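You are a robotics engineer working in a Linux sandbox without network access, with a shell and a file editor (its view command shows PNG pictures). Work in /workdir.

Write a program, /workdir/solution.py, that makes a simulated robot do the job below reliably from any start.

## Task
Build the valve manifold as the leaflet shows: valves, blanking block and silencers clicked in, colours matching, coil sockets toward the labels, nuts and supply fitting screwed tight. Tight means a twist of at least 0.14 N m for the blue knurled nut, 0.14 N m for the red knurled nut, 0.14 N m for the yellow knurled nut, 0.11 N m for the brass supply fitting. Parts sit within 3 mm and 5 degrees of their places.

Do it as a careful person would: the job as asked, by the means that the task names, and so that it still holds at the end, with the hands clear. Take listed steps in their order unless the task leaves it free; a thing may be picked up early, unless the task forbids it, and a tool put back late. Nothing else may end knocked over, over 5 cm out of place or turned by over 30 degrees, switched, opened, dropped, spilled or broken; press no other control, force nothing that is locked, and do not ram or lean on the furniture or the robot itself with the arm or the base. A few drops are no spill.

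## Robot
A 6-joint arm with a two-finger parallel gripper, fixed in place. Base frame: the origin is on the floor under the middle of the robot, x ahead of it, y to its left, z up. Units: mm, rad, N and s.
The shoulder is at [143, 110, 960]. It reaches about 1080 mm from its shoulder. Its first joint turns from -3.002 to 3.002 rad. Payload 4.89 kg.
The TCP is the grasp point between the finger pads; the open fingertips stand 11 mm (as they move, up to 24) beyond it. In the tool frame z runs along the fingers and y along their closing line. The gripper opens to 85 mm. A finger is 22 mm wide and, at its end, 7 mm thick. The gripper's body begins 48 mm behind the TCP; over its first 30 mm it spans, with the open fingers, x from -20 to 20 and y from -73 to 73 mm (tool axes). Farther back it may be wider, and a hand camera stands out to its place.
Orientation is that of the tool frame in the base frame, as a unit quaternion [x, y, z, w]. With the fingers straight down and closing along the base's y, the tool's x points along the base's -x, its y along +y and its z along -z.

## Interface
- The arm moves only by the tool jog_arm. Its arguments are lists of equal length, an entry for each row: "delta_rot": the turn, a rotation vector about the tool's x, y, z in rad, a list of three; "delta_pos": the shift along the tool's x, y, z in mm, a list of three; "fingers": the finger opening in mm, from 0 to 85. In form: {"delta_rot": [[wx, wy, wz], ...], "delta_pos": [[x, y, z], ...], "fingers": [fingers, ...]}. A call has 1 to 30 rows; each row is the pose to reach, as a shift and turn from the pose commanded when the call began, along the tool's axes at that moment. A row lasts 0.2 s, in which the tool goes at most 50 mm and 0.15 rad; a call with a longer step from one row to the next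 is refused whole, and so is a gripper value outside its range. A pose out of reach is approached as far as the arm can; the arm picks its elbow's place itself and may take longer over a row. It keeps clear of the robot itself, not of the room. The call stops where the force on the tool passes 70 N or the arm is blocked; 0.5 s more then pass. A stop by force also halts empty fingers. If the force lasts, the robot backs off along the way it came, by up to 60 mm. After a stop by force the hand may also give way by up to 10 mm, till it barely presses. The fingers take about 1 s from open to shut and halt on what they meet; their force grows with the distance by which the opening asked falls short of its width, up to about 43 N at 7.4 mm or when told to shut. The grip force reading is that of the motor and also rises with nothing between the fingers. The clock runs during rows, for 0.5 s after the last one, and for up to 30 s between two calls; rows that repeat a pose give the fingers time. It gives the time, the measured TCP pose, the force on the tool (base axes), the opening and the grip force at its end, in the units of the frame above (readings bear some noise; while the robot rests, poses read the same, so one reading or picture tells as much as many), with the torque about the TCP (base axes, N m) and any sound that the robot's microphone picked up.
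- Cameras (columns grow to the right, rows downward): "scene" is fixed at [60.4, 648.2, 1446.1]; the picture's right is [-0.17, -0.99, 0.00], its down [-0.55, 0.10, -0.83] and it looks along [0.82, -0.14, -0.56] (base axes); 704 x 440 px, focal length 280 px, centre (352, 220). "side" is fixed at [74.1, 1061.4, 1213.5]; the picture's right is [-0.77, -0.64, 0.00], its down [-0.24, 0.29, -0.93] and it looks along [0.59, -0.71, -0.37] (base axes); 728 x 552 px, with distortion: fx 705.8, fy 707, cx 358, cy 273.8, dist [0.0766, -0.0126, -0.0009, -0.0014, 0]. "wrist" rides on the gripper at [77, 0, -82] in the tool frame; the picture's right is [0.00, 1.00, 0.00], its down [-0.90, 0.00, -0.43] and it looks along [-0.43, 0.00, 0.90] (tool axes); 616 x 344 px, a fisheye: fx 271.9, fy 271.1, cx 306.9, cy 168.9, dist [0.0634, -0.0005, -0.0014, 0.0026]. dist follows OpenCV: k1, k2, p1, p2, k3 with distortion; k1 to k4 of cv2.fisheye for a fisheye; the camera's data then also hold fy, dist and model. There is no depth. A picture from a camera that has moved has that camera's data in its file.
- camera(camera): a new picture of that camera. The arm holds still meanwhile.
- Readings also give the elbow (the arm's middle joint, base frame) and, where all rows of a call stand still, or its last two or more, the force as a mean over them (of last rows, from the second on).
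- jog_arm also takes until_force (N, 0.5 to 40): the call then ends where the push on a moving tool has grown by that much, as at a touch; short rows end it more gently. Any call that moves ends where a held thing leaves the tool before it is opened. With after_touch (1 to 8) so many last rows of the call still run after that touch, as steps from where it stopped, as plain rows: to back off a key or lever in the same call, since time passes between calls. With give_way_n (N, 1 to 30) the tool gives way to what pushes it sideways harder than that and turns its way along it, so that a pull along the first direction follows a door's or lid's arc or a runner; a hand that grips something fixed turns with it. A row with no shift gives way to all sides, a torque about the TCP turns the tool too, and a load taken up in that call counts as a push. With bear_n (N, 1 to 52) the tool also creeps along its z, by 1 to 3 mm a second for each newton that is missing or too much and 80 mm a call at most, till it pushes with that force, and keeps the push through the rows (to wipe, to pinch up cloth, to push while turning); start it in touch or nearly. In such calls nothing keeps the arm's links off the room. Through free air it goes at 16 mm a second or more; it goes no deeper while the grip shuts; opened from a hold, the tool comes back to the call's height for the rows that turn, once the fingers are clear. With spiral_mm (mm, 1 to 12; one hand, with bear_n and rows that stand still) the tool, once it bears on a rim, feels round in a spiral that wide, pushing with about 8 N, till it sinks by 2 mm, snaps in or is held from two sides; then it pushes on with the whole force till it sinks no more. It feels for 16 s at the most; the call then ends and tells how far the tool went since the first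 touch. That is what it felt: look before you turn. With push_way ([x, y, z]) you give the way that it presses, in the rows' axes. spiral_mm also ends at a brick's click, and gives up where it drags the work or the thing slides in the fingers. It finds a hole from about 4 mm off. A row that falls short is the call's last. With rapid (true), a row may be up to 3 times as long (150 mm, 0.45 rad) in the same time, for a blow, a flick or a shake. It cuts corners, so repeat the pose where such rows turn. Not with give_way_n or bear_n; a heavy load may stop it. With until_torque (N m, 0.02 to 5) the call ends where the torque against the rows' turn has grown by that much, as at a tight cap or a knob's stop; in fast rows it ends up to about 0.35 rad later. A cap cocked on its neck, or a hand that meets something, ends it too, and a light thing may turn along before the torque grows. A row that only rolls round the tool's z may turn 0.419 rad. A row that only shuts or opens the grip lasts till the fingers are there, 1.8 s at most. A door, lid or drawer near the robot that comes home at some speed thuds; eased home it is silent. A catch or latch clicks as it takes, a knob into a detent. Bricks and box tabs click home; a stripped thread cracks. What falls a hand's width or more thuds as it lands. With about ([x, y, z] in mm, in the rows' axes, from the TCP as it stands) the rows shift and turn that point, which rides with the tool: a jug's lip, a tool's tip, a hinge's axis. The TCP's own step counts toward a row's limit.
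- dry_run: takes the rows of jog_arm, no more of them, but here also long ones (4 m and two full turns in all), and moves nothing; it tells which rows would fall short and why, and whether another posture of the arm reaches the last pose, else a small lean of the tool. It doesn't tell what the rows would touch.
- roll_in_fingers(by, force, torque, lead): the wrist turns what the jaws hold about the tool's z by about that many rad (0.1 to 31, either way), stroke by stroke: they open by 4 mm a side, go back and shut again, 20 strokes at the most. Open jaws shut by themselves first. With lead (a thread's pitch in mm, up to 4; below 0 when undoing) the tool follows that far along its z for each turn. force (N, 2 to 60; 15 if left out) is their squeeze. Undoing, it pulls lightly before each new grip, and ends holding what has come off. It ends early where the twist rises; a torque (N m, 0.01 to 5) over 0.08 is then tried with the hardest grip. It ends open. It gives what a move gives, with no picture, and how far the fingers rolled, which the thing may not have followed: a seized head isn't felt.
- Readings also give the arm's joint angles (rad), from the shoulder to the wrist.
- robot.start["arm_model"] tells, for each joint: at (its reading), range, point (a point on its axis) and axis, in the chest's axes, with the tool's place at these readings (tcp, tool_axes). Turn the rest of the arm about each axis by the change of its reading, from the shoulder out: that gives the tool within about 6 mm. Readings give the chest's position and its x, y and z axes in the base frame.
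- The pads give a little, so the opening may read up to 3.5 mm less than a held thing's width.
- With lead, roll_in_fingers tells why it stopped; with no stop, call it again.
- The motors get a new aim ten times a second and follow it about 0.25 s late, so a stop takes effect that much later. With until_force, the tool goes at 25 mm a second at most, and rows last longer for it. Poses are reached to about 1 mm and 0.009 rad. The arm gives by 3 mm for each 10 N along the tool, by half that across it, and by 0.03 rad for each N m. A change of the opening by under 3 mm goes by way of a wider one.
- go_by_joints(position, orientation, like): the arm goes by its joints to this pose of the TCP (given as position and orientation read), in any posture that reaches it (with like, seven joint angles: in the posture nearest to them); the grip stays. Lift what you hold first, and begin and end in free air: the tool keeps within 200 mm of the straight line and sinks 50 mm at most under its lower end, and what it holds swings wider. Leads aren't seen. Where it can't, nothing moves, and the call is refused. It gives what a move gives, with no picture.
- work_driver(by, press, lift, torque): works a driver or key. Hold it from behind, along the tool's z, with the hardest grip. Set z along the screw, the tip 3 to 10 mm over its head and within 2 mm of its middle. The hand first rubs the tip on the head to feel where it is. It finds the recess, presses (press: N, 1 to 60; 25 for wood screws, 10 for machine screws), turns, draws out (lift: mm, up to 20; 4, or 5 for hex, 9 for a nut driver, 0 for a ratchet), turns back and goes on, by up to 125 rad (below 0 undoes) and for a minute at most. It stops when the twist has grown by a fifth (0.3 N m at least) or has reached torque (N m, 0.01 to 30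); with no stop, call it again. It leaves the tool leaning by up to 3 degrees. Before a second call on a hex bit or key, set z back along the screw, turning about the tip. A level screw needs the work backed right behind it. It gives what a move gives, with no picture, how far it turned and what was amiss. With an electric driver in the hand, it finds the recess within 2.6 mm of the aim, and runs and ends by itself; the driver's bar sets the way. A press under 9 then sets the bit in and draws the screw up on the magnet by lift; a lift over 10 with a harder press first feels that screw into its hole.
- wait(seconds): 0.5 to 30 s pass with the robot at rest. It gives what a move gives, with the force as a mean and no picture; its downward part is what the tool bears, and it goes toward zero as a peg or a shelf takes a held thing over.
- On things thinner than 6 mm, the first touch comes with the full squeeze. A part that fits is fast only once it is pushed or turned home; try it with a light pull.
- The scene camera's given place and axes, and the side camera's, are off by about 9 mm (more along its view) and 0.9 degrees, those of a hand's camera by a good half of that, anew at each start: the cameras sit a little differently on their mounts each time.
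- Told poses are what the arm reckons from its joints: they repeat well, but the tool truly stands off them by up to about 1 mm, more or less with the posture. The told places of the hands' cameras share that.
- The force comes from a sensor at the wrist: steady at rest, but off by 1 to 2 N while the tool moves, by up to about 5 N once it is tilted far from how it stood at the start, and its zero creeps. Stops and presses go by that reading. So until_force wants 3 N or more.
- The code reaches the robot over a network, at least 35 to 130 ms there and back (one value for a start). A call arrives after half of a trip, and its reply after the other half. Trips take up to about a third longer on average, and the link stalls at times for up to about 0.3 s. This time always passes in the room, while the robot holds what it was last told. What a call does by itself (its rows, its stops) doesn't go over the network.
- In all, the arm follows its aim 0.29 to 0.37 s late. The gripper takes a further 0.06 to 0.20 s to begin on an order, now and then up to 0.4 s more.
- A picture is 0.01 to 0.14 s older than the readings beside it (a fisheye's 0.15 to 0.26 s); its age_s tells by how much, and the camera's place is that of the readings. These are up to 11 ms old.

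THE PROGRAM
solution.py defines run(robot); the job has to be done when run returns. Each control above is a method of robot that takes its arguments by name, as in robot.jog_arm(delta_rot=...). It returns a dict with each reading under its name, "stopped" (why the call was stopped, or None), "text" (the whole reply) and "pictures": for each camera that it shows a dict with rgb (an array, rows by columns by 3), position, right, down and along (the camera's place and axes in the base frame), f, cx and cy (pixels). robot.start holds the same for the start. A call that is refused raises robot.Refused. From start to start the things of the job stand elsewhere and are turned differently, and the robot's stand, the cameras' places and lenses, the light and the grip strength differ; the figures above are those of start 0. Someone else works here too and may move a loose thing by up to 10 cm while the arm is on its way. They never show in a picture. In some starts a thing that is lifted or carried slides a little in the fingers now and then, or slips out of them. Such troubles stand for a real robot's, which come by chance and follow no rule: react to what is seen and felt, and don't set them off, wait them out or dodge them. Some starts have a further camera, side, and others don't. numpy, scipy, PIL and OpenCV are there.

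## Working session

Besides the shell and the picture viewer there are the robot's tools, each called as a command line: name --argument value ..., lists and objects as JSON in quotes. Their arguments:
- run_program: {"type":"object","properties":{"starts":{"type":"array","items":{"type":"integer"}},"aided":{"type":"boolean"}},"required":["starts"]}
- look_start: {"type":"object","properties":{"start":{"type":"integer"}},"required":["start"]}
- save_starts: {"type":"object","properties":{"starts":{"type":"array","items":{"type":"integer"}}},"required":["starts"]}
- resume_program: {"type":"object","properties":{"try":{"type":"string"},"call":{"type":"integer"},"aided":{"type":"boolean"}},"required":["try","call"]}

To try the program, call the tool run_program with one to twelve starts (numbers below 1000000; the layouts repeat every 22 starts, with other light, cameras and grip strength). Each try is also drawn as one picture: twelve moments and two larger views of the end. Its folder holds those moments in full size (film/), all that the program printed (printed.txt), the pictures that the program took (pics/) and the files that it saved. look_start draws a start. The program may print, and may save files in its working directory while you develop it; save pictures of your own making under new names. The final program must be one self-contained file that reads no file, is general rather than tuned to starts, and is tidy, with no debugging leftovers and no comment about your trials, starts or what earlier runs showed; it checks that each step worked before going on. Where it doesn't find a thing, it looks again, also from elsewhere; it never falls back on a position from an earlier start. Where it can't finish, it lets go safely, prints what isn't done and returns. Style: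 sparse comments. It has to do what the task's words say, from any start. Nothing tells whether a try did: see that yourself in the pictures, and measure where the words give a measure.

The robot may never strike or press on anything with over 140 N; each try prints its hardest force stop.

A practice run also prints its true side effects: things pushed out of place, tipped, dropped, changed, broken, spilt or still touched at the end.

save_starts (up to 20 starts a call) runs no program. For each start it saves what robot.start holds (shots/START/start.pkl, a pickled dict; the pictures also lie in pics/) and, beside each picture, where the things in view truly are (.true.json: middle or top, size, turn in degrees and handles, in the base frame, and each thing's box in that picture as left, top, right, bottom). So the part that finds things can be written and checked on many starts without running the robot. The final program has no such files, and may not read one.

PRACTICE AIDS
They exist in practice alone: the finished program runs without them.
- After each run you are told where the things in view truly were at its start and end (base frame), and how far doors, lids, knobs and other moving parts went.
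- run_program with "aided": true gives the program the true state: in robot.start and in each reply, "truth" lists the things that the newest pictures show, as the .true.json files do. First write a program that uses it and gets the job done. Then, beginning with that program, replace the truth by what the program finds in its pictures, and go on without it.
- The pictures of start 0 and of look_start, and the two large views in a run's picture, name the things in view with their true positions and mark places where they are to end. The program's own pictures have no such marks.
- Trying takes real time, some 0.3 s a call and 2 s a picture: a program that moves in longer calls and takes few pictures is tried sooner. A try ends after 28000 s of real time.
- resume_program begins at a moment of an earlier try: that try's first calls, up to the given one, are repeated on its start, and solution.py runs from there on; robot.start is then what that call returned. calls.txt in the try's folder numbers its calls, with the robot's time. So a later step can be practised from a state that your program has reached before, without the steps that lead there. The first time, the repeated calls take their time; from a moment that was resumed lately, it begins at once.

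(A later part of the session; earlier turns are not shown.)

```bash
cd /workdir && cat build.sh && wc -l src/* dev/* 2>/dev/null; cat src/a_shapes.py src/b_arm.py
```

```text
#!/bin/sh
# ./build.sh [spy]
cd /workdir
cat src/[a-z]_*.py > solution.py
[ "$1" = spy ] && cat dev/spy.py >> solution.py
python3 -m py_compile solution.py && wc -l solution.py
     221 src/a_shapes.py
     205 src/b_arm.py
     176 src/c_view.py
     287 src/d_see.py
     269 src/e_plan.py
     296 src/f_job.py
      37 dev/ba.py
       1 dev/cal.pkl
   15295 dev/colours.pkl
      29 dev/geo.py
      11 dev/lib.py
      23 dev/man17.pkl
      88 dev/meas.py
      72 dev/spy.py
      42 dev/survey0.py
      13 dev/t1.py
      10 dev/t10.py
      49 dev/t11.py
      15 dev/t12.py
      20 dev/t13.py
       5 dev/t14.py
      24 dev/t15.py
      26 dev/t2.py
      35 dev/t3.py
      15 dev/t4.py
      15 dev/t5.py
      14 dev/t6.py
      18 dev/t7.py
      44 dev/t8.py
      14 dev/t9.py
      62 dev/x0.py
      53 dev/xl.py
   17484 total
"""Builds the valve manifold: supply fitting, valves, blanking block, silencers, coils, nuts.

Things are found by fitting solid models to the hand camera's pictures. Poses are 4 x 4
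matrices in mm. A part's frame has its origin under its foot, z up and -y toward the labels.
"""
import collections
import functools
import itertools

import cv2
import numpy as np
from numpy.lib.stride_tricks import sliding_window_view
from scipy.ndimage import binary_dilation
from scipy.optimize import least_squares
from scipy.spatial.transform import Rotation

TABLE = 740.0
UP = np.array([0.0, 0.0, 1.0])


class Failed(Exception):
    """A step that did not work."""


# ---------------------------------------------------------------- geometry

def frame(at=(0, 0, 0), turn=(0, 0, 0)):
    T = np.eye(4)
    T[:3, :3] = Rotation.from_rotvec(turn).as_matrix()
    T[:3, 3] = at
    return T


def turned(x=0.0, y=0.0, z=0.0):
    return frame(turn=np.radians([x, y, z]))


def shifted(T, by):
    T = T.copy()
    T[..., :3, 3] += by
    return T


def turn_of(T):
    return shifted(T, -T[:3, 3])


def inverse(T):
    return np.linalg.inv(T)


def carry(T, points):
    return points @ np.swapaxes(T[..., :3, :3], -1, -2) + (T[..., None, :3, 3] if T.ndim > 2 else T[:3, 3])


def norm(v):
    return np.linalg.norm(v, axis=-1)


def unit(v):
    return v / (norm(v)[..., None] + 1e-12)


def angle(a, b):
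    return np.degrees(np.arccos(np.clip((unit(a) * unit(b)).sum(-1), -1, 1)))


def turn_between(A, B):
    return Rotation.from_matrix(A[:3, :3].T @ B[:3, :3]).as_rotvec()


HAND_DOWN = turned(y=180)


# ---------------------------------------------------------------- solid models

(GREEN, RED, YELLOW, BLUE, CYAN, BRONZE, BRASS, BLACK, GREY, WHITE, CREAM, METAL, SLATE, PAPER,
 MIXED) = range(15)


def box(width, length, z0, z1, paint, x=0.0, y=0.0):
    return False, (x, y, (z0 + z1) / 2), (width / 2, length / 2, (z1 - z0) / 2), paint


def rod(radius, z0, z1, paint, x=0.0, y=0.0):
    return True, (x, y, (z0 + z1) / 2), (radius, radius, (z1 - z0) / 2), paint


class Shape:
    """A union of boxes and upright cylinders, the main one first. Very thin ones are marks and holes."""

    def __init__(self, solids, spacing=3.0):
        self.solids = [(r, np.array(c, float), np.array(h, float), p) for r, c, h, p in solids]
        self.bodies = [s for s in self.solids if s[2].min() > 0.2]
        self.low = np.min([c - h for _, c, h, _ in self.bodies], 0)
        self.high = np.max([c + h for _, c, h, _ in self.bodies], 0)
        self.middle = (self.low + self.high) / 2
        self.radius = norm(self.high - self.low) / 2
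        self.round = all(is_round for is_round, *_ in self.bodies)
        self.paints = sorted({s[3] for s in self.solids})
        self.spacing = spacing
        lines = [line for s in self.solids for line in self._edges(*s[:3])]
        self.edge, self.tangent = (np.vstack(v) for v in zip(*lines))

    def _line(self, a, b):
        n = int(max(1, round(norm(b - a) / self.spacing)))
        return a + np.outer((np.arange(n) + 0.5) / n, b - a), np.tile(unit(b - a), (n, 1))

    def _edges(self, is_round, c, h):
        sides = [(-1, 1) if v > 0.2 else (0,) for v in h]
        if is_round:
            a = np.linspace(0, 2 * np.pi, int(max(12, 8 * h[0] / self.spacing)), endpoint=False)
            ring = np.c_[np.cos(a), np.sin(a), 0 * a]
            for s in sides[2]:
                yield c + ring * h + s * h * UP, np.cross(UP, ring)
            return
        for k in np.flatnonzero(h > 0.2):
            for s in itertools.product(*[(0,) if i == k else sides[i] for i in range(3)]):
                along = h * np.eye(3)[k]
                yield self._line(c + s * h - along, c + s * h + along)

    def outline(self, eye):
        """The edge points seen from an eye in the shape's frame, and their directions."""
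        lines = [(self.edge, self.tangent)]
        for is_round, c, h, _ in self.bodies:
            d = eye - c
            if is_round and np.hypot(d[0], d[1]) > h[0]:
                for side in (-1, 1):
                    a = np.arctan2(d[1], d[0]) + side * np.arccos(h[0] / np.hypot(d[0], d[1]))
                    p = c + h * [np.cos(a), np.sin(a), 0]
                    lines.append(self._line(p - h * UP, p + h * UP))
        points, tangents = (np.vstack(v) for v in zip(*lines))
        seen = ~self.hides(points, eye)
        return points[seen], tangents[seen]

    @staticmethod
    def _entry(is_round, c, h, origin, ray):
        o = origin - c
        ray = np.where(abs(ray) < 1e-7, 1e-7, ray)
        spans = [((-h[k] - o[..., k]) / ray[..., k], (h[k] - o[..., k]) / ray[..., k])
                 for k in ((2,) if is_round else (0, 1, 2))]
        near, far = 0.0, np.inf
        for a, b in spans:
            near, far = np.maximum(near, np.minimum(a, b)), np.minimum(far, np.maximum(a, b))
        if is_round:
            a = ray[..., 0] ** 2 + ray[..., 1] ** 2
            b = o[..., 0] * ray[..., 0] + o[..., 1] * ray[..., 1]
            root = np.sqrt(np.maximum(b * b - a * (o[..., 0] ** 2 + o[..., 1] ** 2 - h[0] ** 2), 0))
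            near, far = np.maximum(near, (-b - root) / a), np.minimum(far, (-b + root) / a)
        return np.where(far > near, near, np.inf)

    def cast(self, origin, ray):
        """The distance to the shape along each ray, and the paint met (-1 for none)."""
        depth, paints = np.inf, -1
        for is_round, c, h, paint in self.solids:
            t = self._entry(is_round, c, h, origin, ray)
            paints = np.where(t < depth, paint, paints)
            depth = np.minimum(depth, t)
        return depth, paints

    def hides(self, points, eye):
        hidden = np.zeros(points.shape[:-1], bool)
        for is_round, c, h, _ in self.bodies:
            hidden |= self._entry(is_round, c, h - 0.15, points, eye - points) < 1
        return hidden

    def distance(self, points):
        least = np.inf
        for is_round, c, h, _ in self.bodies:
            q = abs(points - c)
            if is_round:
                q = np.stack([np.hypot(q[..., 0], q[..., 1]) - h[0], q[..., 2] - h[2]], -1)
            else:
                q = q - h
            least = np.minimum(least, norm(np.maximum(q, 0)) + np.minimum(q.max(-1), 0))
        return least


def tray(width, length, paint):
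    rims = [box(3, length, 0, 10, paint, x=s * (width - 3) / 2) for s in (-1, 1)]
    rims += [box(width, 3, 0, 10, paint, y=s * (length - 3) / 2) for s in (-1, 1)]
    return Shape([box(width - 6, length - 6, 0, 4, paint)] + rims, 10)


DECK = 36.0
STATION = {BLUE: -72.0, RED: -24.0, YELLOW: 24.0, GREY: 72.0}
SUPPLY = (-124.0, 0.0)
EXHAUSTS = ((122.0, 20.0), (122.0, -20.0))
STEM_Y = 12.0
DECK_MARKS = ([box(23, 62, DECK, DECK + 0.1, paint, x) for paint, x in STATION.items()]
              + [rod(6.2, DECK, DECK + 0.1, METAL, *SUPPLY)]
              + [rod(4.2, DECK, DECK + 0.1, METAL, *hole) for hole in EXHAUSTS])
MANIFOLD_TOP = Shape([box(290, 72, DECK - 0.5, DECK, METAL)] + DECK_MARKS, 4)
MANIFOLD = Shape([box(290, 72, 6, DECK, METAL), box(320, 100, 0, 6, METAL)] + DECK_MARKS
                 + [box(27, 16, 10, 22, MIXED, x, -43) for x in STATION.values()]
                 + [box(170, 0.1, 6, DECK, MIXED, y=-36.1)]
                 + [rod(r, DECK, DECK + 6, MIXED, x, y)
                    for x in STATION.values() for r, y in ((5, -20), (3, 20))], 8)


def valve(paint):
    return Shape([box(24, 64, 0, 26, paint), box(24, 4.5, 26, 32, paint, y=29.75),
                  rod(4.8, 26, 52, METAL, y=STEM_Y), rod(3.6, 52, 64, METAL, y=STEM_Y),
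                  rod(3.5, 26, 26.3, WHITE, y=-24), box(17, 0.1, 7, 19, WHITE, y=-32.05)])


def nut(paint):
    return Shape([rod(11, 0, 12, paint), rod(4.3, -0.1, 0, paint), rod(4.3, 12, 12.1, paint)], 2)


BLANK = Shape([box(24, 64, 0, 18, GREY), box(20, 8, 18, 18.1, WHITE, y=-20)])
COIL = Shape([box(24, 30, 0, 28, BLACK), box(18, 10, 7, 25, WHITE, y=-20),
              rod(5.5, -0.1, 0, BLACK), rod(5.5, 28, 28.1, BLACK)], 2.5)
SILENCER = Shape([rod(7.5, 17, 42, BRONZE), rod(8, 12, 17, BLACK), rod(3.5, 0, 12, BLACK)], 2)
FITTING = Shape([rod(11, 8, 24, BRASS), rod(4.5, 0, 8, BRASS), rod(7, 24, 29, CYAN),
                 rod(3.7, 29, 29.1, BLACK)], 2)
LEAFLET = Shape([box(420, 3, 0, 297, PAPER)], 10)
LEAFLET_LEAN = 28
LEAFLET_PROP = Shape([box(420, 135, 0, 100, MIXED, y=127.5), box(420, 75, 0, 200, MIXED, y=157.5)], 100)
BENCH = Shape([box(1150, 700, -30, 0, GREEN, y=90)], 100)
KEEP_OUT = Shape([box(600, 1400, -30, 350, MIXED, x=-880), box(2000, 400, -30, 900, MIXED, y=650)], 500)


# ---------------------------------------------------------------- the arm

CAMERA_AT = np.array([77.0, 0.0, -82.0])
CAMERA_ALONG = np.array([-0.4305, 0.0, 0.9026])


def fingertip(opening):
    """How far the fingertips stand beyond the TCP."""
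    return 24 - 13 * (max(opening - 12, 0) / 73) ** 2.3


def grid(xs, ys, zs, radius):
    return [(x, y, z, radius) for x in xs for y in ys for z in zs]


def chain(a, b, radius, gap):
    n = int(np.ceil(norm(np.subtract(b, a)) / gap)) + 1
    return [(*p, radius) for p in np.linspace(a, b, n)]


@functools.lru_cache(maxsize=None)
def hand_balls(opening):
    """The hand as balls (x, y, z, radius) in the tool frame."""
    y, z = opening / 2, fingertip(opening)
    half = grid(np.linspace(-11, 11, 7), (y, y + 3.5, y + 7), (z,), 0)
    half += grid((-7.5, -2.5, 2.5, 7.5), (y + 3.5,), z - np.array([3.5, 8, 13, 19, 25, 32]), 3.5)
    half += grid((-7, 0, 7), (y + 10,), z - np.array([9, 15, 22, 30]), 4)
    half += grid((-6, 6), (y + 10, y + 18, y + 26), (z - 45,), 9)
    for x in (-5, 5):
        half += chain((x, y + 26, z - 45), (x, 58, z - 92), 11, 12)
    for x in (-11, 11):
        half += chain((x, y + 6, z - 48), (x, 14, -60), 9, 12)
    balls = half + [(x, -y, z, r) for x, y, z, r in half]
    balls += grid((-10, 10), (-24, -8, 8, 24), (-58, -74, -90), 11)
    balls += chain((0, 0, -120), (0, 0, -200), 42, 20)
    balls += grid((-42,), (-6, 6), (-90, -108), 17)
    balls += grid((78, 88), (-6, 6), (-93, -105), 14) + chain((45, 0, -124), (75, 0, -112), 10, 12)
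    balls = np.array(balls)
    balls[balls[:, 2] < -55, 3] += 3
    return balls


def hand_outline(opening):
    """What of the hand its camera sees, as a shape in the tool frame."""
    y, z = opening / 2, fingertip(opening)
    solids = [box(42, 80, -100, -47, BLACK)]
    for s in (-1, 1):
        solids += [box(23, 8, z - 38, z + 0.5, BLACK, y=s * (y + 3.7)),
                   box(23, 9, z - 38, z - 3, BLACK, y=s * (y + 11)),
                   box(30, 36, z - 60, z - 33, BLACK, y=s * (y + 18)),
                   box(40, 62, z - 100, z - 47, BLACK, y=s * (y / 2 + 35))]
    return Shape(solids, 30)


class Kinematics:
    """The arm's inverse kinematics in its elbow-up posture, from its given model."""

    def __init__(self, start):
        model = start['arm_model']
        point = np.array(model['point']) + start['chest position']
        axis = np.array(model['axis'])
        self.base = point[0]
        self.upper = norm(np.cross(point[3] - point[1], axis[1]))
        self.fore = norm(np.cross(point[4] - point[3], axis[1]))
        wrist = point[5] + axis[5] * ((point[6] - point[5]) @ axis[5])
        self.aside = (wrist - self.base) @ axis[1]
        self.link = norm(np.cross(wrist - point[4], axis[1]))
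        self.tool = norm(np.array(model['tcp']) + start['chest position'] - wrist)
        self.limits = np.array(model['range'])

    def posture(self, at, along):
        """For tool places and directions: ease of reach, the tool's x at zero roll, links as balls."""
        wrist = at - self.tool * along
        d = wrist - self.base
        swing = np.arctan2(d[:, 1], d[:, 0]) - np.arcsin(np.minimum(self.aside / norm(d[:, :2]), 1))
        out = np.c_[np.cos(swing), np.sin(swing), 0 * swing]
        across = np.cross(UP, out)
        zero = np.cross(across, along)
        knuckle = wrist + self.link * unit(zero)
        r, z = ((knuckle - self.base) * out).sum(1), (knuckle - self.base)[:, 2]
        span = np.hypot(r, z)
        bend = np.arccos(np.clip((span ** 2 - self.upper ** 2 - self.fore ** 2)
                                 / (2 * self.upper * self.fore), -1, 1))
        lean = np.arctan2(r, z) - np.arctan2(self.fore * np.sin(bend), self.upper + self.fore * np.cos(bend))
        ease = np.min([bend - 0.25, 2.6 - bend, norm(zero) - 0.45, self.limits[0, 1] - 0.05 - abs(swing),
                       1.15 - np.arcsin(np.clip(abs(unit(zero)[:, 2]), 0, 1))], 0)
        elbow = self.base + self.upper * (out * np.sin(lean)[:, None] + UP * np.cos(lean)[:, None])
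        end = knuckle - self.aside * across
        centres = [wrist, wrist - 25 * unit(zero), (wrist + knuckle) / 2, knuckle, (knuckle + end) / 2]
        centres += [end + (elbow - end) * t for t in np.linspace(0, 1, 7)]
        return ease, unit(zero), np.stack(centres, 1)

    def check(self, poses):
        """For tool poses: ease of reach (below zero: out of reach), the last joint's roll, the links."""
        ease, zero, links = self.posture(poses[:, :3, 3], poses[:, :3, 2])
        roll = np.arctan2(-(zero * poses[:, :3, 1]).sum(1), (zero * poses[:, :3, 0]).sum(1))
        return np.minimum(ease, self.limits[6, 1] - 0.06 - abs(roll)), roll, links

    def between(self, A, B, t):
        a, b = A[:3, 3] - self.base, B[:3, 3] - self.base
        ends = np.array([[norm(v[:2]), np.arctan2(v[1], v[0]), v[2]] for v in (a, b)])
        r, w, z = (ends[0] + np.outer(t, ends[1] - ends[0])).T
        at = self.base + np.c_[r * np.cos(w), r * np.sin(w), z]
        along = unit(A[:3, 2] + np.outer(t, B[:3, 2] - A[:3, 2]))
        rolls = self.check(np.array([A, B]))[1]
        roll = (rolls[0] + t * (rolls[1] - rolls[0]))[:, None]
        zero = self.posture(at, along)[1]
        x = zero * np.cos(roll) + np.cross(along, zero) * np.sin(roll)
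        poses = np.tile(np.eye(4), (len(t), 1, 1))
        poses[:, :3] = np.stack([x, np.cross(along, x), along, at], -1)
        return poses

    def arc(self, A, B, step):
        """The poses of a move round the base that keeps the last joint in its range."""
        t = np.linspace(0, 1, 100)
        poses = self.between(A, B, t)
        turns = Rotation.from_matrix(poses[:, :3, :3])
        rows = np.r_[0, np.cumsum(np.maximum(norm(np.diff(poses[:, :3, 3], axis=0)) / step,
                                             (turns[:-1].inv() * turns[1:]).magnitude() / min(step / 200, 0.13)))]
        return self.between(A, B, np.interp(np.linspace(0, rows[-1], int(rows[-1]) + 2)[1:], rows, t))


def line(A, B, step=45.0, turn=0.13):
    """The poses of a straight move, without the first."""
    w = turn_between(A, B)
    n = int(max(1, np.ceil(norm(B[:3, 3] - A[:3, 3]) / step), np.ceil(norm(w) / turn)))
    return [shifted(A @ frame(turn=w * t), (B[:3, 3] - A[:3, 3]) * t) for t in np.arange(1, n + 1) / n]


class Arm:
    """The robot's controls, in the frame in which the hand camera's places are told."""

    def __init__(self, robot):
        self.robot = robot
        self.kinematics = Kinematics(robot.start)
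        self.reading = robot.start
        self.opening = float(min(85, robot.start['grip_width']))
        self.offsets = []
        self.offset = np.zeros(3)
        self.sounds = ''

    @property
    def pose(self):
        turn = Rotation.from_quat(self.reading['orientation']).as_rotvec()
        return frame(np.array(self.reading['position']) + self.offset, turn)

    @property
    def width(self):
        return self.reading['grip_width']

    def note(self, reply):
        self.reading = reply
        self.sounds += ' ' + str(reply.get('heard', ''))
        return reply['stopped']

    def jog(self, poses, openings=None, origin=None, **options):
        """One call along the poses. Returns why it stopped, if it did."""
        origin = self.pose if origin is None else origin
        if openings is None:
            openings = [self.opening] * len(poses)
        self.opening = openings[-1]
        rows = [inverse(origin) @ T for T in poses]
        return self.note(self.robot.jog_arm(
            delta_rot=[Rotation.from_matrix(r[:3, :3]).as_rotvec().tolist() for r in rows],
            delta_pos=[r[:3, 3].tolist() for r in rows], fingers=[float(v) for v in openings], **options))

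    def follow(self, poses, openings=None):
        """Goes along any number of poses and comes to rest."""
        poses = list(poses) + [poses[-1]] * 2
        openings = list(openings or [self.opening])
        openings += openings[-1:] * (len(poses) - len(openings))
        origin = self.pose
        while poses:
            n = 1
            while n < min(30, len(poses)) and norm(turn_between(origin, poses[n])) < 2.9:
                n += 1
            stopped = self.jog(poses[:n], openings[:n], origin)
            if stopped:
                raise Failed('a move stopped: ' + stopped)
            origin, poses, openings = poses[n - 1], poses[n:], openings[n:]

    def move(self, T, step=20.0):
        self.follow(line(self.pose, T, step))

    def align(self, T):
        for _ in range(3):
            if norm(self.pose[:3, 3] - T[:3, 3]) + 30 * norm(turn_between(self.pose, T)) > 0.5:
                self.move(T)

    def feel(self, T, force, step):
        """A straight move that ends at a touch. Tells whether it touched."""
        step = max(step, norm(T[:3, 3] - self.pose[:3, 3]) / 29)
        return bool(self.jog(line(self.pose, T, step), until_force=force))

    def grip(self, *openings):
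        self.jog([self.pose] * len(openings), list(openings))

    def picture(self):
        picture = self.robot.camera(camera='wrist')['pictures']['wrist']
        told = np.array(self.reading['position']) + self.pose[:3, :3] @ CAMERA_AT
        self.offsets.append(picture['position'] - told)
        self.offset = np.mean(self.offsets[-6:], 0)
        return picture
```

```bash
cd /workdir && cat src/c_view.py src/d_see.py
```

```text
# ---------------------------------------------------------------- pictures

class View:
    """A picture with its camera. mount corrects the told camera pose."""

    def __init__(self, picture, mount=np.zeros(6), hand=None, opening=85.0):
        self.rgb = np.asarray(picture['rgb'])
        self.size = np.array(self.rgb.shape[1::-1])
        self.focal = np.array([picture['f'], picture.get('fy', picture['f'])])
        self.centre = np.array([picture['cx'], picture['cy']])
        self.fisheye = picture.get('model') == 'fisheye'
        k = picture.get('dist', np.zeros(5))
        self.bulge = np.r_[k[3], k[2], k[1], k[0], 1] if self.fisheye else np.r_[k[1], k[0], 1]
        axes = np.array([picture['right'], picture['down'], picture['along']]).T
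        self.told = frame(picture['position'], Rotation.from_matrix(axes).as_rotvec())
        self.hand, self.opening = hand, opening
        self.smooth = cv2.GaussianBlur(self.rgb.astype(np.float32), (0, 0), 0.7)
        self.colours = self._balanced()
        self.likeliest = None
        self.remount(mount)

    def _balanced(self):
        """Log red / green, log blue / green and log brightness, against the bench's green mat."""
        r, g, b = np.log(self.smooth + 8).transpose(2, 0, 1)
        colours = np.dstack([r - g, b - g, (r + g + b) / 3])
        mat = (g - (r + b) / 2 > 0.08) & (abs(r - b) < 0.2)
        return colours - (np.median(colours[mat], 0) if mat.sum() > 2000 else np.float32([-0.15, -0.12, 4.7]))

    def remount(self, mount):
        self.pose = self.told @ frame(mount[:3], mount[3:])
        self.eye = self.pose[:3, 3]
        self._clear = None

    def project(self, points):
        q = (points - self.eye) @ self.pose[:3, :3]
        r = np.hypot(q[..., 0], q[..., 1]) + 1e-9
        t = np.arctan2(r, q[..., 2]) if self.fisheye else r / np.maximum(q[..., 2], 1e-3)
        return q[..., :2] * (t * np.polyval(self.bulge, t * t) / r)[..., None] * self.focal + self.centre

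    def rays(self, pixels):
        m = (pixels - self.centre) / self.focal
        t = r = norm(m) + 1e-9
        for _ in range(6):
            t = r / np.polyval(self.bulge, t * t)
        t = t if self.fisheye else np.arctan(t)
        return np.concatenate([m * (np.sin(t) / r)[..., None], np.cos(t)[..., None]], -1) @ self.pose[:3, :3].T

    def on_level(self, pixels, z):
        rays = self.rays(pixels)
        return self.eye + rays * ((z - self.eye[2]) / np.minimum(rays[..., 2], -1e-3))[..., None]

    @property
    def pixels(self):
        return np.dstack(np.meshgrid(np.arange(self.size[0]), np.arange(self.size[1]))).astype(float)

    @property
    def clear(self):
        """Where the picture is not taken up by the hand or by the lens's rim."""
        if self._clear is None:
            pixels = self.pixels
            self._clear = (norm(pixels - self.centre) < 1.17 * self.focal[0]) | (not self.fisheye)
            if self.hand is not None:
                to_tool = inverse(self.hand)
                lower = slice(self.size[1] // 2, None)
                rays = self.rays(pixels[lower]) @ to_tool[:3, :3].T
                self._clear[lower] &= hand_outline(self.opening).cast(carry(to_tool, self.eye), rays)[1] < 0
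            self._clear[[0, 1, -2, -1]] = self._clear[:, [0, 1, -2, -1]] = False
        return self._clear

    def read(self, image, pixels):
        """The nearest values; outside the picture, those of its border."""
        at = np.clip(np.rint(pixels), 0, self.size - 1).astype(int)
        return image[at[..., 1], at[..., 0]]


def edges(view, shape, T, reach, others=()):
    """Matches a model's edge points with the picture's edges, within reach pixels across them.

    Gives the points, their normals in the picture, the matched pixels and the edges' strength.
    """
    points, tangents = shape.outline(carry(inverse(T), view.eye))
    world = carry(T, points)
    pixels = view.project(world)
    along = view.project(carry(T, points + 0.2 * tangents)) - pixels
    seen = view.read(view.clear, pixels) & (norm(along) > 0.02)
    for other in others:
        back = inverse(other.pose)
        seen &= ~other.shape.hides(carry(back, world + unit(view.eye - world)), carry(back, view.eye))
    points, pixels, normals = points[seen], pixels[seen], unit(along[seen])[:, ::-1] * [-1, 1]
    if not len(points):
        return points, normals, pixels, np.zeros(0)
    steps = np.arange(-reach - 1, reach + 1.01, 0.5)
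    at = (pixels[:, None] + steps[:, None] * normals[:, None]).astype(np.float32)
    profile = np.sqrt(cv2.remap(view.smooth, at[..., 0], at[..., 1], cv2.INTER_LINEAR,
                                borderMode=cv2.BORDER_REPLICATE))
    slope, steps = norm(profile[:, 2:] - profile[:, :-2]), steps[1:-1]
    inner = slope[:, 1:-1]
    merit = np.where((inner >= slope[:, :-2]) & (inner > slope[:, 2:]), inner, 0)
    best = (merit * np.exp(-(steps[1:-1] / reach) ** 2)).argmax(1)
    row = np.arange(len(best))
    before, peak, after = (slope[row, best + k] for k in range(3))
    found = steps[best + 1] + np.clip(0.25 * (before - after) / (before - 2 * peak + after - 1e-9), -0.5, 0.5)
    return points, normals, pixels + found[:, None] * normals, merit[row, best]


def find_stripes(view):
    """Poses of the manifold from its row of blue, red and yellow stripes, the likeliest first."""
    hue, saturation, value = cv2.split(cv2.cvtColor(view.rgb, cv2.COLOR_RGB2HSV))
    vivid = (saturation > 75) & (value > 45) & view.clear
    patches = []
    for mask in ((hue > 98) & (hue < 120), (hue > 165) | (hue < 7), (hue > 15) & (hue < 34)):
        count, labels = cv2.connectedComponents((mask & vivid).astype(np.uint8))
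        found = []
        for k in np.flatnonzero(np.bincount(labels.ravel())[1:] >= 8) + 1:
            points = view.on_level(np.argwhere(labels == k)[:, ::-1].astype(float), TABLE + DECK)[:, :2]
            (x, y), sides, _ = cv2.minAreaRect(points.astype(np.float32))
            if 35 < max(sides) < 100 and 8 < min(sides) < 50:
                found.append((np.array([x, y]), abs(max(sides) - 62) + abs(min(sides) - 23)))
        patches.append(found)
    options = []
    for (blue, a), (red, b), (yellow, c) in itertools.product(*patches):
        flaw = abs(norm(yellow - blue) - 96) + 2 * norm((blue + yellow) / 2 - red)
        if flaw < 30:
            x = unit(yellow - blue)
            T = frame([*((blue + red + yellow) / 3 - STATION[RED] * x), TABLE], UP * np.arctan2(x[1], x[0]))
            options.append((flaw + (a + b + c) / 3, T))
    return sorted(options, key=lambda option: option[0])


def find_manifold(views):
    """The manifold's rough pose on which most views agree, or None."""
    options = sorted((option for view in views for option in find_stripes(view)), key=lambda option: option[0])
    poses = [T for _, T in options]
    return max(poses, key=lambda T: sum(norm(T[:3, 3] - other[:3, 3]) < 60 for other in poses), default=None)


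def calibrate(views, T):
    """Fits the hand camera's mount and the manifold's pose to views from several sides."""
    spread = np.array([8, 8, 8, 0.015, 0.015, 0.015])

    def pose(x):
        return T @ frame([x[6], x[7], 0], UP * x[8])

    def solve(x, matches, scale):
        def misfit(x):
            errors = [x[:6] / spread]
            for view, (points, normals, pixels) in matches:
                view.remount(x[:6])
                errors.append(((view.project(carry(pose(x), points)) - pixels) * normals).sum(1))
            return np.concatenate(errors)
        result = least_squares(misfit, x, loss='soft_l1' if scale > 2 else 'cauchy', f_scale=scale,
                               x_scale=np.r_[spread, 8, 8, 0.02])
        return result.x, misfit(result.x)[6:]

    marks = np.array([(STATION[paint], y, DECK) for paint in (BLUE, YELLOW) for y in (-30, 30)] * 2)
    matches = []
    for view in views:
        for _, seen in find_stripes(view)[:1]:
            if norm(seen[:3, 3] - T[:3, 3]) < 40:
                matches.append((view, (marks, np.repeat(np.eye(2), 4, 0), view.project(carry(seen, marks)))))
    if len(matches) < 2:
        raise Failed('the manifold was seen too seldom')
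    x, errors = solve(np.zeros(9), matches, 3)
    for reach in (6, 4, 3, 2, 2):
        matches = []
        for view in views:
            view.remount(x[:6])
            points, normals, pixels, strength = edges(view, MANIFOLD_TOP, pose(x), reach)
            good = (strength > 0.4) & (norm(carry(pose(x), points) - view.eye) < 420)
            matches.append((view, (points[good], normals[good], pixels[good])))
        x, errors = solve(x, matches, reach / 4)
    if len(errors) < 400 or np.median(abs(errors)) > 0.6:
        raise Failed('the manifold does not fit its pictures')
    return x[:6], pose(x)


# ---------------------------------------------------------------- finding things

# For each paint: its brightnesses, its two hues at these, and the spread of either hue.
PALETTE = {
    GREEN: ((-0.5, 0.2), (-0.01, 0.03), (0.0, 0.01), 0.025, 0.025),
    RED: ((-0.95, -0.4, 0.0, 0.25), (0.5, 0.93, 0.93, 0.55), (0.28, 0.16, 0.12, 0.1), 0.17, 0.05),
    YELLOW: ((-0.65, -0.1, 0.25, 0.65), (0.17, 0.31, 0.3, 0.15), (-0.22, -0.64, -0.62, -0.3), 0.05, 0.13),
    BLUE: ((-0.9, -0.3, 0.1, 0.35), (-0.2, -0.28, -0.26, -0.12), (0.39, 0.49, 0.49, 0.35), 0.1, 0.055),
    CYAN: ((-0.55, -0.05, 0.3), (-0.23, -0.27, -0.13), (0.26, 0.26, 0.24), 0.07, 0.04),
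    BRONZE: ((-0.65, -0.25, 0.15), (0.27, 0.37, 0.38), (-0.06, -0.15, -0.21), 0.045, 0.055),
    BRASS: ((-0.75, -0.45, -0.2, 0.35), (0.03, 0.07, 0.16, 0.17), (0.0, -0.01, -0.04, -0.04), 0.05, 0.05),
    BLACK: ((-1.1, -0.5), (0.04, 0.1), (0.29, 0.17), 0.04, 0.055),
    GREY: ((-0.5, 0.2), (0.08, 0.12), (0.15, 0.11), 0.025, 0.03),
    WHITE: ((-0.15, 0.25, 0.75), (0.1, 0.13, 0.15), (0.06, 0.07, 0.09), 0.03, 0.035),
    CREAM: ((0.0, 0.5), (0.16, 0.19), (-0.02, -0.02), 0.025, 0.025),
    METAL: ((-0.75, -0.1, 0.6), (0.08, 0.13, 0.14), (0.15, 0.11, 0.09), 0.04, 0.045),
    SLATE: ((-0.65, -0.1), (0.08, 0.13), (0.19, 0.13), 0.025, 0.03),
    PAPER: ((0.0, 0.8), (0.15, 0.15), (0.06, 0.08), 0.03, 0.035),
}
SURE = 3.0
FREE = np.eye(6)
FLAT = FREE[[0, 1, 5]]


def likelihood(colours, paint):
    levels, reds, blues, red_spread, blue_spread = PALETTE[paint]
    red, blue, level = np.moveaxis(colours, -1, 0)
    off = (((red - np.interp(level, levels, reds)) / red_spread) ** 2
           + ((blue - np.interp(level, levels, blues)) / blue_spread) ** 2
           + ((level - np.clip(level, levels[0], levels[-1])) / 0.08) ** 2)
    scale = red_spread * blue_spread * (levels[-1] - levels[0] + 0.2)
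    return np.maximum(-3.5 * np.log1p(off / 4) - np.log(scale), 0)


class Thing:
    """Something on the bench. rests are the ways it can lie, its usual one first."""

    def __init__(self, name, shape, paints=(), rests=(np.eye(4),), pose=None):
        self.name, self.shape, self.paints, self.rests, self.pose = name, shape, paints, rests, pose

    @property
    def middle(self):
        return carry(self.pose, self.shape.middle)

    def distance(self, points):
        return self.shape.distance(carry(inverse(self.pose), points))

    def cast(self, origin, rays):
        back = inverse(self.pose)
        return self.shape.cast(carry(back, origin), rays @ back[:3, :3].T)


class Part(Thing):
    """A piece of the kit.

    seat is its place in the manifold's frame. It first meets its guide entry mm above that,
    and can be pushed on to thread mm above it. clicks tells whether it snaps in.
    """

    def __init__(self, name, shape, paints, seat, entry, thread=0.0, clicks=False):
        rests = [np.eye(4), turned(x=90)]
        if not shape.round:
            rests += [turned(x=-90), turned(y=90), turned(y=-90)]
        if len(shape.bodies) > 1 or not shape.round:
            rests.append(turned(x=180))
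        super().__init__(name, shape, paints, rests)
        self.seat, self.entry, self.thread, self.clicks = frame(seat), entry, thread, clicks
        self.done = False


def posed(shape, turn, middle):
    return shifted(turn, middle - carry(turn, shape.middle))


def height(shape, turn):
    """How high the shape's middle is when it lies in this turn."""
    return ((shape.middle - shape.edge) @ turn[2, :3]).max()


def level(others, points):
    """The height of what lies under the points."""
    above = points * [1, 1, 0] + UP * 2000
    depths = [other.cast(above, -UP)[0] for other in others]
    return np.maximum(2000 - np.min(depths, 0), TABLE)


def evidence(view, pixels, paints, others, distance):
    """For a grid of pixels: how much likelier each paint is than what is known to be behind."""
    rays = view.rays(pixels)
    depth, backdrop = np.full(rays.shape[:2], np.inf), np.full(rays.shape[:2], MIXED)
    for other in others:
        to = other.middle - view.eye
        near = rays @ to > np.sqrt(max(to @ to - other.shape.radius ** 2, 0)) - 1e9 * (norm(to) < other.shape.radius)
        if near.any():
            t, paint = other.cast(view.eye, rays[near])
            backdrop[near] = np.where(t < depth[near], np.where(paint == PAPER, MIXED, paint), backdrop[near])
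            depth[near] = np.minimum(t, depth[near])
    colours = view.read(view.colours, pixels)
    if view.likeliest is None:
        view.likeliest = np.max([likelihood(view.colours, paint) for paint in PALETTE], 0)
    likeliest = view.read(view.likeliest, pixels)
    known = np.maximum(likeliest - SURE, 0)
    for paint in np.unique(backdrop):
        there = cv2.dilate((backdrop == paint).astype(np.uint8), np.ones((3, 3))) > 0
        known[there] = np.maximum(known[there], likeliest[there] if paint == MIXED else likelihood(colours[there], paint))
    seen = view.read(view.clear, pixels) & (depth > distance)
    return np.array([np.clip(likelihood(colours, paint) - known, -SURE, SURE) * seen for paint in paints]), seen


def sights(views, point, count):
    """The nearest views that show a point."""
    showing = [view for view in views if view.read(view.clear, view.project(point))]
    return sorted(showing, key=lambda view: norm(view.eye - point))[:count]


def match(thing, views, others, middle, turns, offsets, cells):
    """The best of these turns and offsets for a thing: its score, its quality (up to 1) and its pose."""
    shape = thing.shape
    turns = np.array(turns)
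    total, area, weights = (np.zeros((len(turns), len(offsets))) for _ in range(3))
    for view in views:
        distance, centre = norm(middle - view.eye), view.project(middle)
        step = 2.5 * shape.radius * view.focal[0] / distance / cells
        shifts = np.rint((view.project(middle + offsets) - centre) / step).astype(int)
        pad = min(abs(shifts).max(), 2 * cells)
        shifts = np.clip(shifts, -pad, pad) + pad
        ticks = (np.arange(cells + 2 * pad) - pad - (cells - 1) / 2) * step
        pixels = centre + np.dstack(np.meshgrid(ticks, ticks))
        votes, seen = evidence(view, pixels, shape.paints, others, distance - 0.3 * shape.radius)
        stray = np.maximum(votes[[shape.paints.index(paint) for paint in thing.paints]].max(0), 0)
        rays = view.rays(pixels[pad:pad + cells, pad:pad + cells]).reshape(-1, 3)
        origins = (view.eye - middle) @ turns[:, :3, :3] + shape.middle
        paints = shape.cast(origins[:, None], rays @ turns[:, :3, :3])[1].reshape(-1, cells, cells)
        inside = paints >= 0
        around = binary_dilation(inside, np.ones((1, 3, 3)), cells // 16) & ~inside

        def summed(masks, maps):
            windows = sliding_window_view(maps, (cells, cells), (-2, -1))[:, shifts[:, 1], shifts[:, 0]]
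            return np.tensordot(np.float32(masks), np.float32(windows), ((0, 2, 3), (0, 2, 3)))

        weight = (100 / distance / cells) ** 2
        total += weight * summed([paints == paint for paint in shape.paints] + [around], np.r_[votes, [-stray / 2]])
        area += weight * summed([inside], seen[None])
        weights += weight * inside.sum((1, 2))[:, None]
    i, k = np.unravel_index(total.argmax(), total.shape)
    quality = total[i, k] / (SURE * max(area[i, k], 0.5 * weights[i, k]) + 1e-9)
    return total[i, k], quality, posed(shape, turns[i], middle + offsets[k])


def lattice(reach, count, upward=0):
    ticks = np.linspace(-reach, reach, count)
    return np.array(list(itertools.product(ticks, ticks, ticks if upward else [0])))


def heat(paints, views, others, points):
    """How well the paints show at the points of a level grid."""
    votes, sightings = 0, 0
    for view in views:
        distance = norm(points - view.eye)
        found, seen = evidence(view, view.project(points), paints, others, distance - 25)
        votes = votes + np.maximum(found.max(0), -1) / distance ** 2
        sightings = sightings + seen / distance ** 2
    return votes / (sightings + 1e-5)


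def candidates(thing, views, others, points, count):
    """The grid points over which the thing's paint shows best."""
    size = thing.shape.radius / norm(points[0, 1] - points[0, 0])
    heights = (8, 20, 32) if isinstance(thing, Part) else (thing.shape.high[2],)
    votes = np.max([cv2.GaussianBlur(heat(thing.paints, views, others, points + UP * z), (0, 0), size / 4)
                    for z in heights], 0)
    peaks = (votes > -0.5) & (votes == cv2.dilate(votes, np.ones((2 * int(size / 2 + 1) + 1,) * 2)))
    return points[peaks][np.argsort(-votes[peaks])[:count]]


def find_leaflet(views, others, bench):
    """The leaflet's pose, from the line along which it stands on the bench."""
    xs, ys = np.meshgrid(np.arange(-570, 571, 6), np.arange(-250, 441, 6))
    points = carry(bench, np.dstack([xs, ys, 0 * xs]))
    votes = heat([PAPER], views, others, points)
    across = np.dstack(np.meshgrid(*[np.arange(-42, 43) * 6.0] * 2, [0]))
    options = []
    for yaw in range(-40, 41, 2):
        u, v, _ = np.moveaxis(across @ turned(z=yaw)[:3, :3], -1, 0)
        sheet = (abs(u) < 210) & (v > 0) & (v < 30)
        fits = cv2.filter2D(votes, -1, 2.0 * sheet - ((abs(u) < 240) & (abs(v) < 30)), borderType=cv2.BORDER_CONSTANT)
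        options.append((fits.max() / sheet.sum(), yaw, points.reshape(-1, 3)[fits.argmax()]))
    score, yaw, foot = max(options, key=lambda option: option[0])
    if score < 0.5:
        return None
    T = shifted(bench @ turned(z=yaw) @ turned(x=-LEAFLET_LEAN), foot - bench[:3, 3])
    return fit(LEAFLET, T, views, others, FLAT, (8, 5, 3))[0]


def search(thing, views, others, near, rest):
    """The score and the pose of a thing that lies near a point in the given way."""
    shape = thing.shape
    spins = not shape.round or abs(rest[2, 2]) < 0.9
    turns = [turned(z=a) @ rest for a in (range(0, 360, 15) if spins else [0])]
    for reach, cells, swing in ((0.7, 20, 8), (0.3, 32, 4), (0.08, 48, 0)):
        near = near * [1, 1, 0] + UP * (level(others, near + lattice(4, 3)).min() + height(shape, rest))
        score, quality, T = match(thing, views, others, near, turns, lattice(reach * shape.radius, 9), cells)
        if quality < 0:
            break
        near = carry(T, shape.middle)
        swings = [a * swing + flip for a in (0, -1, 1, -2, 2) for flip in (0, 180)] if spins and swing else [0]
        turns = [turned(z=a) @ turn_of(T) for a in swings]
    return score, T


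def fit(shape, T, views, others, moves, reaches):
    """Moves a pose onto the pictures' edges, by the given twists about the shape's middle.

    Gives the pose and the share of its outline that has an edge under it.
    """
    middle, start = carry(T, shape.middle), turn_of(T)
    give = np.r_[3, 3, 3, 0.1, 0.1, 0.1]

    def pose(x):
        twist = x @ moves * give
        return posed(shape, frame(turn=twist[3:]) @ start, middle + twist[:3])

    def misfit(x):
        T = pose(x)
        return np.concatenate([((view.project(carry(T, points)) - pixels) * normals).sum(1) * weight
                               for view, points, normals, pixels, weight in matches] + [0.3 * x])

    x = np.zeros(len(moves))
    for reach in reaches:
        found = [(view, *edges(view, shape, pose(x), reach, others)) for view in views]
        matches = [(*match, np.minimum(strength / 0.8, 1)) for *match, strength in found]
        x = least_squares(misfit, x, loss='cauchy', f_scale=max(reach / 4, 0.5), max_nfev=8).x
    weights = np.concatenate([match[-1] for match in matches])
    errors = misfit(x)[:len(weights)] / (weights + 1e-6)
    return pose(x), (weights / (1 + errors ** 2 / 0.5)).sum() / max(len(weights), 10)


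def judge(thing, T, views, others, moves=FLAT):
    """Fits a pose to the edges. Gives its rank among poses, its merit (up to 1) and the pose."""
    if moves is FLAT and thing.shape.round and abs(T[2, 2]) > 0.99:
        moves = FLAT[:2]
    T, share = fit(thing.shape, T, views, others, moves, (6, 4, 2) if thing.shape.radius > 60 else (4, 3, 2))
    score, quality, _ = match(thing, views, others, carry(T, thing.shape.middle), [turn_of(T)], np.zeros((1, 3)), 48)
    return max(score, 0) * share * (1.1 if T[2, 2] > 0.8 else 1), np.sqrt(max(quality, 0)) * share, T


def leaning(thing, T, views, others):
    """The best pose near T for a thing on uneven ground: tilted, or flat on one of the levels."""
    shape = thing.shape
    for swing in (16, 16, 8, 4):
        turns = [turned(*a) @ turn_of(T) for a in lattice(swing, 3, True)]
        T = match(thing, views, others, carry(T, shape.middle), turns, lattice(swing / 4 + 1, 5, True), 40)[2]
    rank, merit, T = judge(thing, T, views, others, FREE)
    middle = carry(T, shape.middle)
    if shape.round:
        T = T @ frame(turn=UP * np.arctan2(-T[2, 0], T[2, 1]))
    options = [(0.93 * rank, merit, T)]
    for rest in thing.rests:
        down = T[:3, :3] @ rest[2, :3]
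        if angle(down, UP) < 9:
            turn = frame(turn=unit(np.cross(down, UP)) * np.radians(angle(down, UP))) @ turn_of(T)
            for z in np.unique(level(others, carry(T, shape.edge)).round()) + height(shape, turn):
                if abs(z - middle[2]) < 2.5:
                    options.append(judge(thing, posed(shape, turn, [*middle[:2], z]), views, others))
    return max(options, key=lambda option: option[0])


def find(thing, views, others, points):
    """The merit and the pose of a thing's likeliest place over a grid of points."""
    shape, best = thing.shape, (0, None)
    for near in candidates(thing, views, others, points, 4):
        near_views = sights(views, near, 5)
        if not near_views or best[0] > 0.45:
            continue
        found = [search(thing, near_views, others, near, rest) for rest in thing.rests]
        top = max(score for score, _ in found)
        options = [judge(thing, T, near_views, others) for score, T in found if score > 0.7 * top > 0]
        for _, merit, T in list(options):
            outline = carry(T, shape.middle + (shape.edge - shape.middle) * (1 + 3 / shape.radius))
            if isinstance(thing, Part) and len(near_views) > 1 and merit > 0.12 and np.ptp(level(others, outline)) > 1:
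                options.append(leaning(thing, T, near_views, others))
        _, merit, T = max(options, key=lambda option: option[0], default=(0, 0, None))
        if merit > best[0]:
            best = merit, T
    return best
```

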